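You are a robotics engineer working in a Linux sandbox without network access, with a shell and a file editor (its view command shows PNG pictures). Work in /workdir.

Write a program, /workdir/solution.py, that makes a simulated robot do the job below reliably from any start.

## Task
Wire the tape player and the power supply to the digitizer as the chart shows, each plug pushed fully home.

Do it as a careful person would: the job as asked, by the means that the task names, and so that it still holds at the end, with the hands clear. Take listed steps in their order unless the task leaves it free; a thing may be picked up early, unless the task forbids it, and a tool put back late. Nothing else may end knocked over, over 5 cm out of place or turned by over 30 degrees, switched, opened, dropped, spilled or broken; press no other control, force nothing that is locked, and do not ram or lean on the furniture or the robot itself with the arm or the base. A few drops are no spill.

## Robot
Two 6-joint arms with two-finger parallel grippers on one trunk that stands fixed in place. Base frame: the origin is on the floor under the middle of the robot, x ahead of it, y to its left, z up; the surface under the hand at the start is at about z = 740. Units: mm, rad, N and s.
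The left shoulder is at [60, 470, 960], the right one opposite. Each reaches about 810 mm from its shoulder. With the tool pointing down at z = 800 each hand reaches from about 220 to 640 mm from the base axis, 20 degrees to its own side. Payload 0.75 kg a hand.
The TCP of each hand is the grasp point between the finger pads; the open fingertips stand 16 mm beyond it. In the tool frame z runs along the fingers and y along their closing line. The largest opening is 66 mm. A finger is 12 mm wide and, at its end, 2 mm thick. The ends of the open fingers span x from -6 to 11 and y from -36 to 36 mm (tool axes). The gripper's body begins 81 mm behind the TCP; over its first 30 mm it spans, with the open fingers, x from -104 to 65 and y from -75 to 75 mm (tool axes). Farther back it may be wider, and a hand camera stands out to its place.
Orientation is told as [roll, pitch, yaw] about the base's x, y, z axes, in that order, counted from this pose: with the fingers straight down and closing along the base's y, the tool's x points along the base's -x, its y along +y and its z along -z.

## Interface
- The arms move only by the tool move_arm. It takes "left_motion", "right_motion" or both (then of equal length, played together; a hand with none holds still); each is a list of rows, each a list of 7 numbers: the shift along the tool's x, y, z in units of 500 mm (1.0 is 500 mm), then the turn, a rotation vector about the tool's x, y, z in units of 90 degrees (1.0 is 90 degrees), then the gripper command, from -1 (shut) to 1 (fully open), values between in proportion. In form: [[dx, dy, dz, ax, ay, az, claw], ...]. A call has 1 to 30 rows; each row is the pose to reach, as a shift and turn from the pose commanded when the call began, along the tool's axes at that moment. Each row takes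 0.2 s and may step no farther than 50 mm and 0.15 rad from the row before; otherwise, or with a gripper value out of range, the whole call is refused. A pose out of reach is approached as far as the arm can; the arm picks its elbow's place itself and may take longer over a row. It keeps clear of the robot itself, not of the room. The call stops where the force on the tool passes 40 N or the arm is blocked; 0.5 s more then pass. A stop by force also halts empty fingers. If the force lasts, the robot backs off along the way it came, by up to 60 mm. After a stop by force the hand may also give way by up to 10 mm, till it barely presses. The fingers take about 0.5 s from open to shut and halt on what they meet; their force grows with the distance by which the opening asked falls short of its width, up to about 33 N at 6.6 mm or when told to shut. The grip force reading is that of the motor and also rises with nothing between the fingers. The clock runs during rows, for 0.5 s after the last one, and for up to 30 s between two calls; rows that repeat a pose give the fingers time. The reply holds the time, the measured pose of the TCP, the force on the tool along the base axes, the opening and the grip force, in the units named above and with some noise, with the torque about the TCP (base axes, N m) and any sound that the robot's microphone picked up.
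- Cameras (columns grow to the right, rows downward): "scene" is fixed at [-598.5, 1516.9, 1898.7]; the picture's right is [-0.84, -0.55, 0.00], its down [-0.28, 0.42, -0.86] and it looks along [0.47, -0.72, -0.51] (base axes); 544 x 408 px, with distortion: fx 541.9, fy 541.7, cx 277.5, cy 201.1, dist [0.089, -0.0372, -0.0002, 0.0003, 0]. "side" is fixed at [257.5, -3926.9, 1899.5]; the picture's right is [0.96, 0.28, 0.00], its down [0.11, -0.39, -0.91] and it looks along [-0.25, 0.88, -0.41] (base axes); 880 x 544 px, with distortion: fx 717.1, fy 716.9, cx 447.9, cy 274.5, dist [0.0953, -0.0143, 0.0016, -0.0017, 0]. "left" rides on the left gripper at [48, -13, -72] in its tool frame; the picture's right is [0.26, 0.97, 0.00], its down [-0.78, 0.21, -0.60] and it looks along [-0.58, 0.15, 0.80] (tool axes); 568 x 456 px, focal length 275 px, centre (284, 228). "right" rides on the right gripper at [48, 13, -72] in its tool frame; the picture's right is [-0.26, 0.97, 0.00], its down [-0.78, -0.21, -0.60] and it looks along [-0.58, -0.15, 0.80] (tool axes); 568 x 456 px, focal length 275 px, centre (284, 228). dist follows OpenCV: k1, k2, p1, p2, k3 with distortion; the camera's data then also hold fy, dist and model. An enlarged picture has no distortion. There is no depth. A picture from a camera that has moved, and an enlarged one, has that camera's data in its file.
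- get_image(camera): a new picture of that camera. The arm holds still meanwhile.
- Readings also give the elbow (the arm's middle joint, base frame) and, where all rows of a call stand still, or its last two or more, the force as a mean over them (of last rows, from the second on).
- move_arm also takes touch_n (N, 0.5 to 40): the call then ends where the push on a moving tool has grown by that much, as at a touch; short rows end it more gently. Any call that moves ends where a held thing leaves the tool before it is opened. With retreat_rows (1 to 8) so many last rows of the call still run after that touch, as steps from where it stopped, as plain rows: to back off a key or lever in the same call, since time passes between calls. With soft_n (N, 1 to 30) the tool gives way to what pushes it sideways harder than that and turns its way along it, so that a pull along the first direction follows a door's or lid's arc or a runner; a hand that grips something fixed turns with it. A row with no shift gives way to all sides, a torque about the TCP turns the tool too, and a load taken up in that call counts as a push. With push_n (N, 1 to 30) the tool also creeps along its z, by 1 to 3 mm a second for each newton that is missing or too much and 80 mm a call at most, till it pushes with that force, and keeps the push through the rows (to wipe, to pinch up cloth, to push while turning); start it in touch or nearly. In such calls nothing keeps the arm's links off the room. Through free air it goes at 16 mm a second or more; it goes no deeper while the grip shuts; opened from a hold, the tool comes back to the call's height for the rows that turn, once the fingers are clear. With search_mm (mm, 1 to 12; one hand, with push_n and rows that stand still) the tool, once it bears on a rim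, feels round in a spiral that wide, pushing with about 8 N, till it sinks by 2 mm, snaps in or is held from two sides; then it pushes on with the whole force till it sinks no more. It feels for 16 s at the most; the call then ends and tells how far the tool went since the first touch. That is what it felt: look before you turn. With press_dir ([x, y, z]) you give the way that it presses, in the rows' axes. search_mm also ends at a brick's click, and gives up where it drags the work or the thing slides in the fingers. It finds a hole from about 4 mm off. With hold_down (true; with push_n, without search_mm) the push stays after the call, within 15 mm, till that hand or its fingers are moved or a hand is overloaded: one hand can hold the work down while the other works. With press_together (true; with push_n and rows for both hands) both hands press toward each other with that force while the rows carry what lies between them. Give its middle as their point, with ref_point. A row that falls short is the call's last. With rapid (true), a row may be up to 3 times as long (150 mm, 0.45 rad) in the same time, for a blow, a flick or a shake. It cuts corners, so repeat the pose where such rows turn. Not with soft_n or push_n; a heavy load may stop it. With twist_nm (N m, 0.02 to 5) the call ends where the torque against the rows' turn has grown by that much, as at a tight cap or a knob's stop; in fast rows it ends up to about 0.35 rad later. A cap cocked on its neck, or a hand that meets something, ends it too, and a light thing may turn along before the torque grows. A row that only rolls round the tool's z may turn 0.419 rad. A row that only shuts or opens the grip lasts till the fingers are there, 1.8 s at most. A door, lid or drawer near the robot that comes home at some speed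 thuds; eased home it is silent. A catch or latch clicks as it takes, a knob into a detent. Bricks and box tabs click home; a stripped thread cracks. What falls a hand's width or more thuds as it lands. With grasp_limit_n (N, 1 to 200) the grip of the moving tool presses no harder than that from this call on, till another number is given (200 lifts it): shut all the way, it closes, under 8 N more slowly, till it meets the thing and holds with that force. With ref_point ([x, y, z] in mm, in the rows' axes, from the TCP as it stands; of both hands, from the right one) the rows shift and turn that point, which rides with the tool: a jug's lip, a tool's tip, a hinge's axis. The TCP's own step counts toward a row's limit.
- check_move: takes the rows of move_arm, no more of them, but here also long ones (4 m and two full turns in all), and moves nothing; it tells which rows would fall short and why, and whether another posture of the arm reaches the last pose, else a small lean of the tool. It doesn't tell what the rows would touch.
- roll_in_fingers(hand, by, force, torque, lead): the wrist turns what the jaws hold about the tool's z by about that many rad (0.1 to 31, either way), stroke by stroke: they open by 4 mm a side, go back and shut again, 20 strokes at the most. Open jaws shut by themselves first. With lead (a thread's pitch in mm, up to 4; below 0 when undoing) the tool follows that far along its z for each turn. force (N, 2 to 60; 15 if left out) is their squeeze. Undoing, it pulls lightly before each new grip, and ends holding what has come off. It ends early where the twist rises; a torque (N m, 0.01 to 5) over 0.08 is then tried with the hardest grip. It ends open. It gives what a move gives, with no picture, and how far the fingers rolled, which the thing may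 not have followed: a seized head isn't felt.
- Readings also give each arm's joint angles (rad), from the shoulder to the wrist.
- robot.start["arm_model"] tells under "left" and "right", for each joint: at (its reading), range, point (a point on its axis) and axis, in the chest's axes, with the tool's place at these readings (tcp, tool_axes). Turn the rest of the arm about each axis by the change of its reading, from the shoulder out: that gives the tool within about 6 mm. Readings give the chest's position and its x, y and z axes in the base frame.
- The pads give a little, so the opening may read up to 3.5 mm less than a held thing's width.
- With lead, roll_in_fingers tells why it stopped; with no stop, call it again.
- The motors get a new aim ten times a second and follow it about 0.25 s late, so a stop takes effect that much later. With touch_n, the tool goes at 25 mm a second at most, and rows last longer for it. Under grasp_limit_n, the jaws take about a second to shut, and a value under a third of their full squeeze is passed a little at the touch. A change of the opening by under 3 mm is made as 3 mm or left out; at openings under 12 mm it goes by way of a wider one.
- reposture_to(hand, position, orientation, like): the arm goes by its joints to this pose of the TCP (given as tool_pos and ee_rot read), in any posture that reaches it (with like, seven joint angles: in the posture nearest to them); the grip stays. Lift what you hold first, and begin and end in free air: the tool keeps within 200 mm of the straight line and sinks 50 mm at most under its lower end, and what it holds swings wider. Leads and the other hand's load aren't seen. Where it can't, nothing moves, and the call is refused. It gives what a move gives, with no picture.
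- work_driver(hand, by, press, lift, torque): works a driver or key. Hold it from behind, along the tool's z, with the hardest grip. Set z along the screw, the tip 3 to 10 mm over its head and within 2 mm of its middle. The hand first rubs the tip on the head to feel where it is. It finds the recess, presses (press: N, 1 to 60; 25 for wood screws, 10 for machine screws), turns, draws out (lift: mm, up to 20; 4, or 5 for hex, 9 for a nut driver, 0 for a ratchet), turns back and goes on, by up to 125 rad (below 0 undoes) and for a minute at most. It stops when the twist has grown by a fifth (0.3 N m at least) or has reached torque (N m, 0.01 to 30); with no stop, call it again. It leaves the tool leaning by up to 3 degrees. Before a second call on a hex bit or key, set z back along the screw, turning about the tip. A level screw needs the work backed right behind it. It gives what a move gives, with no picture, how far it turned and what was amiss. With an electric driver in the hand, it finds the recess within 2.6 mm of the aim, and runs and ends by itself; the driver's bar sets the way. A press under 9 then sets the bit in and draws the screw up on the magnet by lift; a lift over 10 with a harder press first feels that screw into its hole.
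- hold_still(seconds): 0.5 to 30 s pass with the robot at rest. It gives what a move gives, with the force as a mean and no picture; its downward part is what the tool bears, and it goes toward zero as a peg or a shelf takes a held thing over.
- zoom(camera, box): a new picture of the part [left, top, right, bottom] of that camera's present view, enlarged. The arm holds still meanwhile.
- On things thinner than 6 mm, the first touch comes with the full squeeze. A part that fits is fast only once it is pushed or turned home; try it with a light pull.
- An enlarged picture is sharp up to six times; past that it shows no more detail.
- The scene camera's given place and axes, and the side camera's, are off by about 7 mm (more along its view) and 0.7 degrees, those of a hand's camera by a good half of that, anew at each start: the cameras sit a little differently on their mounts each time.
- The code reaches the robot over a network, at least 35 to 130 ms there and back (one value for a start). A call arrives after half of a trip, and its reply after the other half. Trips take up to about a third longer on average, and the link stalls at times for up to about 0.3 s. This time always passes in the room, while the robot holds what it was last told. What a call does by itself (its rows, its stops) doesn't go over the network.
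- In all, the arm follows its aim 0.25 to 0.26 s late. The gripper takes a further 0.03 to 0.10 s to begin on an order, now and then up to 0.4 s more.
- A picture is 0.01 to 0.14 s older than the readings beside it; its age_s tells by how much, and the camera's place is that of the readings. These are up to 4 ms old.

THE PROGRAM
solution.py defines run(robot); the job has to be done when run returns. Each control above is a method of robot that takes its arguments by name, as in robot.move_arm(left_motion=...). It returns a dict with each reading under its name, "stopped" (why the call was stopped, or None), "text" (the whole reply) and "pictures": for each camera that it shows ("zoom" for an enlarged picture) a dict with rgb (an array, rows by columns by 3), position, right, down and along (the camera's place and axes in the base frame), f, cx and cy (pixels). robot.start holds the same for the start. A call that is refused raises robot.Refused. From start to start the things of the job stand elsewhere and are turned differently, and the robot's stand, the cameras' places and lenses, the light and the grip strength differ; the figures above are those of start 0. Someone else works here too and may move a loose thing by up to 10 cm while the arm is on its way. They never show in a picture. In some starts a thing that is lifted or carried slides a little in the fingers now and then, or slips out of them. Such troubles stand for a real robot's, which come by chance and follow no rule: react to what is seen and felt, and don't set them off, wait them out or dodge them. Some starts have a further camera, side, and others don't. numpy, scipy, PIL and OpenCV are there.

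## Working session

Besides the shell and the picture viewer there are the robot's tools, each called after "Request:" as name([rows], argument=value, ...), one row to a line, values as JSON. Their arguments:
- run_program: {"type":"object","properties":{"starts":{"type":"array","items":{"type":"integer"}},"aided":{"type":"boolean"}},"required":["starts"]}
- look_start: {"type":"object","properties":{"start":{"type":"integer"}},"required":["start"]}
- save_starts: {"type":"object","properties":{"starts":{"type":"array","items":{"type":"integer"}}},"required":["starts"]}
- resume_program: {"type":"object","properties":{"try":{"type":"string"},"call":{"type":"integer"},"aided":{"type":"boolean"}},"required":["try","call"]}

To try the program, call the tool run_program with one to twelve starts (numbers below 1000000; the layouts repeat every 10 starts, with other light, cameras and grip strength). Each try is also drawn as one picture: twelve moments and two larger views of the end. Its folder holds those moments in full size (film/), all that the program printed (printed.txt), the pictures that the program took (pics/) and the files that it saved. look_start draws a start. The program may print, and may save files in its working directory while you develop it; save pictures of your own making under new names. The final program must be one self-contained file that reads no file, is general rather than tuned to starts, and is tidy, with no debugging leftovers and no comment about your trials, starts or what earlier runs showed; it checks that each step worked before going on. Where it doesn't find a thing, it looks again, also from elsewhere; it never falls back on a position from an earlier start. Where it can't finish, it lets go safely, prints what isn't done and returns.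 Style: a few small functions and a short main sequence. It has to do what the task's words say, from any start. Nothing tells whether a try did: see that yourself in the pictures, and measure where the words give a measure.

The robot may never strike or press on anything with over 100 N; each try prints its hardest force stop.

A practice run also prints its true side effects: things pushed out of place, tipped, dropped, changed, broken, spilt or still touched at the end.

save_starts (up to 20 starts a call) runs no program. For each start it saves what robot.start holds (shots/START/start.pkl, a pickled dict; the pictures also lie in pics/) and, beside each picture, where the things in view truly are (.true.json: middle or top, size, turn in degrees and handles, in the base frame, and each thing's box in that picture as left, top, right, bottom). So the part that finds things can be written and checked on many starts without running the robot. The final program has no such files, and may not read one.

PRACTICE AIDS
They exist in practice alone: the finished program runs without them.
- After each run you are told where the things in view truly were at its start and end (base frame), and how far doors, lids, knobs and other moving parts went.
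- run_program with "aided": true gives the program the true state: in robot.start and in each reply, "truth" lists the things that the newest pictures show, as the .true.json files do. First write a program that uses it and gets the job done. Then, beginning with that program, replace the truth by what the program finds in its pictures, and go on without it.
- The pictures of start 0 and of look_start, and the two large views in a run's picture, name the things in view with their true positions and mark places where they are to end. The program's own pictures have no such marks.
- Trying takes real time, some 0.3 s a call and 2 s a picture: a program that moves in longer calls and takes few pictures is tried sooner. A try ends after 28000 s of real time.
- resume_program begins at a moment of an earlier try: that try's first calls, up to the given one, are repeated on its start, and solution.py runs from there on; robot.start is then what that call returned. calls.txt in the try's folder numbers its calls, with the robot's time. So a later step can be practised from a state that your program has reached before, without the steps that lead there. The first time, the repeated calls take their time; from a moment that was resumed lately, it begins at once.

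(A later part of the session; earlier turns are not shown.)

```bash
cd /workdir && cat src/z_main.py src/i_act.py
```

```text
# ---------------------------------------------------------------- the job

MOST_STEPS, MOST_TROUBLES = 140, 25


def seek_end(cell, colour):
    """Look everywhere for a missing plug; if it stays hidden, draw it out by its cable."""
    cell.sought.append(colour)
    for box in cell.open_boxes(colour):
        if gap_at(cell, box, colour) is not None:
            box.filled.add(colour)
            return cell.doubts.append((box, colour))
    wonder_about_all(cell)
    survey(cell)
    known = [plug.middle() for plug in cell.loose(colour)]
    known += [box.jack(colour)[:3, 3] for box in cell.boxes if colour in box.filled]
    points = np.array([frame[:3, 3] for frame in cell.cables[colour]]).reshape(-1, 3)
    if len(known) < 2 and len(points):
        start = known[0] if known else points.mean(axis=0)
        spans = np.linalg.norm(points - start, axis=1)
        likely = (nearness(points, points, 30).sum(axis=1) > 2.2) & (spans < SHORTEST_CABLE + 120)
        last = points[np.argmax(spans * likely - 150 * nearness(points, cell.tried_pulls, 60).sum(axis=1))]
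        pull_clear(cell, Plug(colour, level(last, heading(last - start)) @ pose((64, 0, 0))))


def steps_for(cell, colour, ways):
    """Cost, function and arguments of what can be done for a lead.

    It had better wait if it would bury a plug, and the short lead had better start before the long ones bury it.
    """
    front = carry(cell.next_box(colour).jack(colour), np.array([-90, 0, 0]))
    others = [plug.middle() for plug in cell.plugs if plug.colour != colour]
    buried = nearness(others, np.linspace(front, front + span(cell, colour), 8), 80).max(axis=1).sum()
    missing = len(cell.loose(colour)) < len(cell.open_boxes(colour))
    first = cell.next_box(colour) is cell.digitizer
    delay = np.linalg.norm(span(cell, colour)) / 35 + buried * (2 if first else 12)
    haste = 16 * (first and colour == "black")
    for plug in cell.loose(colour):
        own, rank = list(jobs(cell, plug, ways)), delay + 6 * missing + (14 if is_far_end(cell, plug) else -haste)
        grips, pulls = (nearness(plug.middle(), tried, 15).sum() for tried in (cell.tried_grips, cell.tried_pulls))
        for cost, *job in own:
            yield rank + cost + 5 * grips + 12 * plug.covered, wire, (plug, *job)
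        yield rank + PULL + 4 * pulls + 8 * bool(own) * (not plug.covered), pull_clear, (plug,)
    if missing:
        yield delay - haste + 22 + 6 * cell.sought.count(colour), seek_end, (colour,)


def next_step(cell):
    """Do the easiest thing that gets a loose plug nearer to home."""
    survey(cell)
    _, step, arguments = cheapest(step for due in colours_due(cell).items() for step in steps_for(cell, *due))
    step(cell, *arguments)


def recover(cell, trouble):
    """Open the hands, and find a box that has gone astray."""
    for arm in cell.arms:
        if arm.opening < OPENING:
            with contextlib.suppress(Trouble):
                let_go(arm)
    if isinstance(trouble, Lost):
        with contextlib.suppress(Trouble):
            locate(cell, trouble.box)


def advance(cell):
    """Take the next step. After the last one, and after a plug was heard to pop out, all seats are in doubt."""
    gap = cell.doubts and gap_to_close(cell, *cell.doubts[0])
    if cell.doubts and not gap:
        del cell.doubts[0]
        return
    try:
        if gap:
            close_gap(cell, *cell.doubts[0], gap)
        elif way_to_put_back(cell):
            shove(cell, *way_to_put_back(cell))
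        else:
            next_step(cell)
    finally:
        if not cell.open_jacks() or any("pop" in arm.heard for arm in cell.arms):
            cell.doubts += [jack for jack in cell.filled_jacks() if jack not in cell.doubts]
        for arm in cell.arms:
            arm.heard = ""


def wire_all(cell):
    """Work till every plug is seen to be home."""
    troubles = 0
    for _ in range(MOST_STEPS):
        if not (cell.open_jacks() or cell.doubts or way_to_put_back(cell)):
            return
        if max(box.shoved_at(0) for box in cell.boxes) > MOST_SHOVE:
            raise Trouble("a box slides away before its plug goes home")
        try:
            advance(cell)
        except Trouble as trouble:
            print(f"Trying again: {trouble}.")
            troubles += 1
            recover(cell, trouble)
            if troubles >= MOST_TROUBLES:
                break
    raise Trouble("too many steps went wrong")


def run(robot):
    cell = Cell(robot)
    try:
        for arm in cell.arms:
            cell.park(arm)
        spot_boxes(cell)
        calibrate_arms(cell)
        cell.supply.frame = cell.digitizer.frame @ pose((0, -240, 0))
        locate(cell, cell.supply)
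        wonder_about_all(cell)
        wire_all(cell)
        print("All plugs are home.")
    except Trouble as trouble:
        undone = ", ".join(f"{colour} on the {box.name}" for box, colour in cell.open_jacks() + cell.doubts)
        print(f"Not done: {trouble}. Empty or not seen to be home: {undone}.")
    for arm in cell.arms:
        with contextlib.suppress(Trouble):
            cell.park(arm)


# ---------------------------------------------------------------- handling the plugs

PAD = np.array([3.5, 0, 10])


def grasp(cell, arm, q, opening):
    """Bring the fingers down to a posture and shut them; gives the width that they hold.

    The fingers of a rolled hand are half shut on the way, or the lower one would stand on the table.
    """
    target = arm.tool_at(q)
    upward = unit(np.cross(np.cross(target[:3, 1], UP), target[:3, 1]))
    arm.opening = opening
    cell.travel(cell.use(arm), cell.above(arm, q, target[2, 3] - cell.table + 50))
    arm.glide(pose(15 * upward) @ target)
    if arm.settle(pose(15 * upward) @ target, PAD, np.array([1.5, 1.5, 3]), 2) > 6:
        raise Trouble("something is in the fingers' way")
    too_low = cell.table - limbs(arm, q, opening)[0][:, 2].min()
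    if too_low > 1:
        arm.settle(pose((too_low + 1) * upward) @ target, PAD, 1.5, 3)
        arm.grip(opening / 2 + 4)
    miss = arm.settle(target, PAD, np.array([1.5, 1.5, .7]), 4)
    if miss > 6:
        raise Trouble("the fingers did not get down")
    return arm.grip(0)


def let_go(arm):
    """Take the load off the arm, open the fingers and draw them back."""
    with contextlib.suppress(Trouble):
        arm.glide(arm.tool())
    arm.grip(max(arm.opening, RELEASE_OPENING))
    arm.glide(moved(arm.tool(), (0, 0, -35, 0, 0, 0)))
    arm.opening = OPENING


def measure(view, plug, held, play):
    """The frame of the held plug in the tool's, from a view; None if it isn't seen there."""
    clear = view.finger_free([np.sign(view.arm.mount[1, 3])], .2)
    fit = plug.fit_in(view, view.tool() @ held, play, clear, pivots=(-4, 4, -8, 8, -13, -19, -26))
    return view.arm.mount @ fit.relative if 9.5 < view.width < 13.3 and fit.quality > .4 else None


def look_in_hand(arm, plug, held):
    view = arm.look_at(carry(arm.tool() @ held, MIDDLE), 2.5)
    held = measure(view, plug, held, spread((2, .7, 1.5), (.5, 4, 1.5)))
    if held is None:
        raise Trouble(f"the {plug.colour} plug is not held well")
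    return held


def pick(cell, arm, plug, pitch, goal):
    """Grip a lying plug after a close look at it, and lift it a little. Gives its frame in the tool's."""
    cell.tried_grips.append(plug.middle())
    look_closely(cell, arm, plug.frame)
    fresh = [new for new in cell.loose(plug.colour) if np.linalg.norm(new.middle() - plug.middle()) < 20]
    same = fresh and fresh[0] is not plug and fresh[0].covered <= plug.covered
    way = same and way_to_pick(cell, arm, fresh[0], pitch, goal)
    if not way:
        raise Trouble(f"the {plug.colour} plug does not lie as it did")
    forget(cell, cell.loose(plug.colour))
    width = grasp(cell, arm, way.q, way.opening)
    if not 9.5 < width < 13.3:
        raise Trouble(f"the fingers shut to {width} mm on the {plug.colour} plug")
    arm.glide(pose(30 * UP - 20 * (arm.tool() @ way.held)[:3, 0] * (1, 1, 0)) @ arm.tool())
    return way.held


def lay_down(cell, arm, colour, held):
    """Lay the held plug down, if possible where an arm can take it straight to its jack."""
    place, q = way_to_lay(cell, arm, colour, held)
    wonder_about(cell, place, 90)
    cell.travel(arm, cell.above(arm, q, 50))
    arm.glide(arm.tool_at(q))
    let_go(arm)


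def best_pull(cell, end, frames):
    pull = cheapest(itertools.islice(ways_to_pull(cell, end, frames), 10))
    if not pull:
        raise Trouble(f"the {end.colour} lead can't be drawn clear")
    return pull[1:]


def drag(arm, shift):
    """Draw what is held over the table, but no farther than it comes along lightly."""
    start = arm.tool()
    for part in np.linspace(0, 1, int(np.linalg.norm(shift) / 15) + 2):
        target = pose(15 * UP + part * shift) @ start
        arm.glide(target)
        if np.linalg.norm((arm.tool() - target)[:3, 3]) > 7:
            break
    arm.glide(raised(arm.tool(), start[2, 3] + 5 - arm.tool()[2, 3]))


def pull_clear(cell, end):
    """Draw a lead's end, which can't be gripped well where it is, into the open."""
    cell.tried_pulls.append(end.middle())
    look_over(cell, end.middle())
    arm, _, _, frame = best_pull(cell, end, cell.cables[end.colour])
    look_closely(cell, arm, frame @ pose(-MIDDLE))
    fresh = [other for other in cell.cables[end.colour] if np.linalg.norm((other - frame)[:3, 3]) < 40]
    arm, grip, shift, frame = best_pull(cell, end, fresh)
    cell.tried_pulls.append(frame[:3, 3])
    width = grasp(cell, arm, grip.q, grip.opening)
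    if width < 1:
        raise Trouble(f"the fingers missed the {end.colour} lead")
    forget(cell, cell.loose(end.colour))
    wonder_about(cell, np.linspace(end.middle(), frame[:3, 3] + shift, 5), 70)
    drag(arm, shift)
    let_go(arm)


def shove(cell, box, arm, q, shift):
    """Slide a box over the table with shut fingertips, and see where it has got to."""
    print(f"Sliding the {box.name} by {np.linalg.norm(shift):.0f} mm.")
    cell.tried_shoves.append(box)
    before, end, arm.opening = box.frame, pose(shift) @ arm.tool_at(q), 0
    cell.travel(cell.use(arm), cell.above(arm, q, box.height + 50))
    arm.glide(arm.tool_at(q))
    try:
        box.frame = pose(shift / 2) @ before
        arm.glide(end, stride=6)
        arm.glide(pose(np.clip((end - arm.tool())[:3, 3], -25, 25) * (1, 1, 0)) @ end, stride=6)
    finally:
        arm.glide(pose(-8 * unit(shift)) @ arm.tool())
        arm.glide(raised(arm.tool(), 50))
        locate(cell, box)
        box.shoved_from(before)


# ---------------------------------------------------------------- plugging in

AIMS = [(0, 0), (0, 1.2), (0, -1.2), (1.2, 0), (-1.2, 0)]
RIM, ENTERED, DETENT = 1.3, 3., 6.5
TIGHT_GAP, HOME_GAP, SNAP_GAP = .5, 1.1, 3.
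MOST_PUSH, MOST_READING, HOLDING_FORCE = 20., 32., 21.
JABS, LAST_PUSHES = (20., 24., 27.), (6., 9., 12., 14., 16.)
MOST_LEAN, LEANING_SLIDE, MOST_SLIDE, MOST_SHOVE = 5., 5.5, 14., 115.


class Insertion:
    """A held plug on its way into a jack. Its depth is that of the pin's tip behind the box's front."""

    def __init__(self, cell, arm, plug, held, box, roll):
        self.cell, self.arm, self.plug, self.held, self.box, self.roll = cell, arm, plug, held, box, roll
        self.jack = self.start = box.jack(plug.colour)
        self.point, self.gap = np.array([plug.pin, 0, 0]), plug.pin
        self.inside, self.seen, self.heard_before = plug.colour in box.filled, False, len(arm.heard)

    def snapped(self):
        return "snap" in self.arm.heard[self.heard_before:]

    def is_home(self):
        return self.look() and self.inside and self.gap < HOME_GAP or self.snapped()

    def strained(self):
        return np.linalg.norm(self.arm.read("force")) > MOST_READING

    def slid(self):
        """How far the jack has gone along with the plug since the push began."""
        return (inv(self.start) @ self.jack)[0, 3]

    def tip(self):
        """The depth, and how far the tip is to the left of the hole and over it."""
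        return carry(inv(self.jack) @ self.arm.tool() @ self.held, self.point)

    def tool_for(self, depth, aim=(0, 0)):
        return rolled(self.jack @ pose((depth - self.plug.pin, *aim)), self.roll) @ inv(self.held)

    def look(self):
        """Find the plug and the jack anew in one close view; False if either is unclear.

        With the pin inside, the box is also sought where the plug may have pushed it to.
        """
        arm, plug, self.seen = self.arm, self.plug, False
        view = arm.look_at((arm.tool() @ self.held)[:3, 3], 1.9)
        held = measure(view, plug, self.held, spread((.7, .3, .5), (.2, 1, .5)))
        if held is None:
            return False
        view.hide([carry(view.tool() @ held, plug.hull())] + self.box.plug_bodies(but=plug.colour))
        pushed = [level(carry(view.tool() @ held, np.array([gap, 0, 0])), heading(self.jack[:3, 0]))
                  for gap in (8, 4, 0)]
        fits = [self.box.fit_jack(view, plug.colour, guess, spread((2, 1.5, .7), (.2, .2, 1.2)))
                for guess in [self.jack] + pushed * self.inside]
        fit = max(fits, key=lambda fit: fit.count * fit.quality)
        if fit.quality < .5:
            return False
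        before, self.held, self.jack, self.seen = self.box.frame, held, fit.pose(), True
        self.box.place_by_jack(plug.colour, self.jack)
        if self.inside:
            self.box.shoved_from(before)
        self.gap = plug.pin - depth_in(self.jack, carry(view.tool() @ held, self.point), view.camera())
        self.inside = bool(self.tip()[0] > ENTERED and np.linalg.norm(self.tip()[1:]) < (3.5 if self.inside else 2))
        return True

    def push(self, shift, forces, turn=(0, 0, 0)):
        """Shift and turn the plug along the jack's axes and push it in with these forces, a row each."""
        parts = np.clip(np.arange(len(forces)) / 2 - .5, .001, 1)
        self.arm.send([self.lead(np.multiply(shift, part), (force, 0, 0), np.multiply(turn, part))
                       for part, force in zip(parts, forces)])

    def lead(self, shift, force, turn=(0, 0, 0)):
        axes = self.jack[:3, :3]
        return self.arm.lead(axes @ shift, axes @ force, carry(self.held, GRIPPED), axes @ turn)

    def has_room(self):
        """Whether the hand can still bring the plug home, which may have pivoted in the fingers."""
        q = self.arm.solve(self.tool_for(self.plug.pin), self.arm.joints())
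        return q is not None and self.cell.room(self.arm, q, RELEASE_OPENING) > -1

    def line_up(self, aim):
        """Bring the tip to just before the hole, with the plug along the jack's axis."""
        for attempt in range(7):
            if self.look():
                depth, *offset = self.tip()
                askew = np.linalg.norm((inv(self.jack) @ self.arm.tool() @ self.held)[1:3, 0]) / DEG
                if -5.5 < depth < -1.3 and np.linalg.norm(np.subtract(offset, aim)) < 1.2 and askew < 1 + attempt / 3:
                    return True
                if not self.has_room():
                    break
                self.arm.settle(self.tool_for(-3.3, aim), carry(self.held, self.point * [[1], [-2]]), .7, 4)
        return False

    def feed(self, aim=(0, 0)):
        """Steer the tip off the rim and slide the pin in as far as it goes lightly. True if it is in."""
        for firmer in range(5):
            depth, *offset = self.tip()
            if self.inside or np.linalg.norm(offset) > 3:
                break
            forward, push = (4 - depth, 2) if depth < -RIM else (1.2, 2 + firmer) if depth < RIM else (2.5, 5 + firmer)
            self.push((forward, *np.subtract(aim, offset) * (not self.inside)), [0, 0, push, push, push])
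            if not self.look():
                break
        return self.inside

    def enter(self):
        """Set the pin into the hole; where it stays on the rim, try a little beside."""
        for aim in AIMS:
            if not self.line_up(aim):
                return False
            if self.feed(aim):
                return True
            self.arm.glide(self.tool_for(-6, aim), stride=4)
        return False

    def draw_out(self):
        """Draw a plug that is not home out of the jack. True if it came."""
        for pull in (5, 9, 13):
            self.push((-self.tip()[0] / 2 - 3, 0, 0), [0, -pull, -pull, -pull, 0, 0])
            if self.look() and not self.inside:
                return True
        return False

    def slant(self, pin):
        """The shift and turn of the hand that would set the plug straight behind a pin with this offset.

        The plug pivots between the pads, so the hand need not turn about their line.
        """
        tool = inv(self.jack) @ self.arm.tool()
        turn = np.cross((tool @ self.held)[:3, 0], (1, 0, 0))
        return pin - carry(tool @ self.held, GRIPPED)[1:], turn - tool[:3, 1] * (turn @ tool[:3, 1])

    def stroke(self):
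        """Push in small steps, and harder while the plug is stuck. True if it went home.

        Where the box begins to slide, the hand may lean on the plug a little; if it slides on, the stroke ends.
        """
        seen, leaning = self.tip(), self.box.gives_way(self.plug.colour)
        push, lean, side = 4., 0., np.zeros(2)
        fine = np.clip(1.5 * self.arm.stiffness(self.jack[:3, 0], carry(self.held, GRIPPED)), 1, 2)
        for _ in range(45):
            depth, (aside, turn) = self.tip()[0], self.slant(seen[1:])
            aside[1] = -.3 if lean else aside[1]
            side = np.clip(side + aside - np.clip(aside, -.3, .3), (-3, -4), (3, 1.5))
            self.arm.send([self.lead((.8, *aside), (push, side[0], side[1] - lean), turn)])
            if self.snapped():
                break
            if abs(self.tip()[0] - seen[0]) > .7:
                if not self.look() or not self.inside:
                    break
                seen, slid = self.tip(), self.slid()
                if self.gap < TIGHT_GAP or slid > (LEANING_SLIDE if leaning else MOST_SLIDE):
                    break
                if leaning and slid > 1.3 + lean / 2 and seen[0] > self.plug.pin - DETENT:
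                    push, lean = push - 1, min(lean + 2.5, MOST_LEAN)
            elif self.tip()[0] < depth + .4:
                push += (2 if push < 8 else fine) / (1 if np.linalg.norm(aside) < .6 else 3)
            if push > MOST_PUSH or self.strained():
                break
        self.push((1, 0, 0), [push / 2, 3])
        return self.is_home()

    def jab(self, push):
        """A short, firm push, for where the joints' friction takes up most of a steady one. True if it went home."""
        aside, turn = self.slant(self.tip()[1:])
        self.push((2, *aside), [2, 4, 7, 4 + push / 2, push, push, 6, 4, 4], turn)
        return self.is_home()

    def finish(self):
        """The snap comes a little before home, so push on firmly, but only a short way if the box goes along."""
        end = self.tip()[0] + max(self.gap, 0) + (HOME_GAP if self.snapped() else SNAP_GAP)
        for push in LAST_PUSHES:
            self.arm.send([self.lead((.8, 0, 0), (push, 0, 0))])
            if self.tip()[0] > end or self.strained():
                break
        self.push((1, 0, 0), [push / 2, 3])
        self.look()

    def go_home(self, tries):
        """Push till the plug is heard to snap or seen to be home. If the box slid away, the plug is set in anew."""
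        self.start = self.jack
        if self.stroke() or any(self.seen and self.inside and self.slid() < 4 and self.jab(push) for push in JABS):
            if self.gap > TIGHT_GAP or not self.snapped():
                self.finish()
        elif tries > 1 and self.seen and self.slid() > 4 and self.draw_out() and self.enter():
            self.go_home(tries - 1)


@contextlib.contextmanager
def steadied(helper, over, down):
    """Press a box onto the table with a hand's shut fingertips."""
    try:
        helper.opening = 0
        helper.follow([over])
        helper.glide(helper.tool_at(down))
        for shift, force in ((HOVER + 2, 2), (1, HOLDING_FORCE)):
            helper.send([helper.lead(-shift * UP * part, -force * UP * part, FINGERTIP)
                         for part in (.01, .4, .8, 1, 1)])
        yield
    finally:
        helper.glide(helper.tool_at(over))
        helper.follow([rest_posture(helper)])
        helper.opening = OPENING


def push_home(cell, insertion, may_swap):
    """Push a plug home whose pin is in the jack, with the other hand holding a light box if it can get there.

    If the box could be held after a new grip, one stroke is all that is tried without help.
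    """
    arm, box, colour = insertion.arm, insertion.box, insertion.plug.colour
    steady = box.light and way_to_steady(cell, arm, arm.joints(), box, colour)
    tries = 1 if may_swap and not steady and draw_for_help(cell, box, colour) is not None else 3
    with steadied(arm.other, *steady) if steady else contextlib.nullcontext():
        insertion.go_home(tries)


def plug_in(cell, insertion, may_swap):
    """Push the held plug home and let go of it, to be checked next. One that stays outside the jack is drawn back."""
    arm, box, colour = insertion.arm, insertion.box, insertion.plug.colour
    try:
        if insertion.look() and insertion.feed() if insertion.inside else insertion.enter():
            push_home(cell, insertion, may_swap)
    finally:
        lodged = insertion.snapped() or insertion.inside and insertion.tip()[0] > RIM
        cell.doubts = [(box, colour)] * bool(lodged) + [jack for jack in cell.doubts if jack != (box, colour)]
        if lodged:
            box.filled.add(colour)
            let_go(arm)
        else:
            box.filled.discard(colour)
            arm.glide(pose(-20 * box.frame[:3, 0]) @ arm.tool(), stride=5)
    if not lodged:
        raise Trouble(f"the {colour} plug did not go into the {box.name}")


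@contextlib.contextmanager
def carrying(cell, arm, colour, held):
    """Lay the plug down afterwards if it is still in the hand."""
    try:
        yield
    finally:
        if not arm.opening:
            wonder_about(cell, arm.tool()[:3, 3], 150)
            if arm.read("grip_width") > 1:
                lay_down(cell, arm, colour, held)


def approach(cell, arm, plug, held, box):
    """Carry the held plug to over its jack and find both anew. Gives the way to insert it."""
    last = None
    for _ in range(5):
        way, jack = way_to_insert(cell, arm, box, plug.colour, held, gap=.5), box.jack(plug.colour)
        if not way:
            raise Trouble(f"the {plug.colour} plug can't go into the {box.name} as it is held")
        if last is not None and np.linalg.norm((jack - last)[:3, 3]) < 15:
            return way
        last, over = jack, arm.solve(pose(-50 * jack[:3, 0]) @ arm.tool_at(way.q), way.q)
        cell.travel(arm, cell.above(arm, way.q if over is None else over, TRAVEL_HEIGHT))
        held = look_in_hand(arm, plug, held)
        if not box.find_in(arm.look_at(jack[:3, 3], 1.2).hide([carry(arm.tool() @ held, plug.hull())])):
            break
    raise Lost(box)


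def wire(cell, plug, arm, pitch, goal):
    """Take a plug to its jack or, with no goal, to a place from which it can go there."""
    box, held = cell.next_box(plug.colour), pick(cell, arm, plug, pitch, goal)
    with carrying(cell, arm, plug.colour, held):
        if goal is not None:
            way = approach(cell, arm, plug, look_in_hand(arm, plug, held), box)
            insertion = Insertion(cell, arm, plug, way.held, box, way.roll)
            arm.glide(pose(25 * UP - 12 * box.frame[:3, 0]) @ insertion.tool_for(-12), stride=25)
            arm.glide(insertion.tool_for(-12))
            plug_in(cell, insertion, may_swap=True)


def push_again(cell, box, colour):
    """Grip a plug that stands out of its jack, if possible with an arm that the other can help, and push it home."""
    grips = helped_grips(cell, box, colour) or grips_in_jack(cell, box, colour)
    if not grips:
        raise OutOfReach(f"the {colour} plug in the {box.name} is out of reach")
    arm = min(grips, key=lambda arm: grips[arm].cost)
    gap, way = gap_at(cell, box, colour, [arm]), grips[arm]
    if gap is None:
        raise Trouble(f"the {colour} plug was not seen in the {box.name}")
    plug = Plug(colour, rolled(box.jack(colour), way.roll) @ pose((-gap, 0, 0)))
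    grasp(cell, arm, arm.posture(plug.frame @ inv(way.held), way.q), PICK_OPENING)
    insertion = Insertion(cell, arm, plug, look_in_hand(arm, plug, way.held), box, way.roll)
    with carrying(cell, arm, colour, way.held):
        plug_in(cell, insertion, may_swap=False)


def gap_to_close(cell, box, colour):
    """How far a plug stands out of its jack if it needs another push, else 0; one that is gone is to be sought anew.

    A hair's breadth that further pushes don't close is put down to the camera.
    """
    gap, pushes = gap_at(cell, box, colour), cell.tried_seats.count((box, colour))
    print(f"The {colour} plug in the {box.name}: " + ("not there." if gap is None else f"{gap:.1f} mm from home."))
    if gap is None:
        box.filled.remove(colour)
        wonder_about(cell, box.jack(colour)[:3, 3], 200)
        return 0
    if HOME_GAP < gap < SNAP_GAP:
        cell.tried_seats.append((box, colour))
    return gap if gap > HOME_GAP + .35 * pushes else 0


def close_gap(cell, box, colour, gap):
    """Push a plug home, or first draw its box to where both hands reach if it has not snapped in."""
    draw = gap > SNAP_GAP and draw_for_help(cell, box, colour)
    way = draw and way_to_shove(cell, box, box.jacks[colour], -min(draw + 20, 100))
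    if way:
        shove(cell, *way)
    else:
        push_again(cell, box, colour)
```

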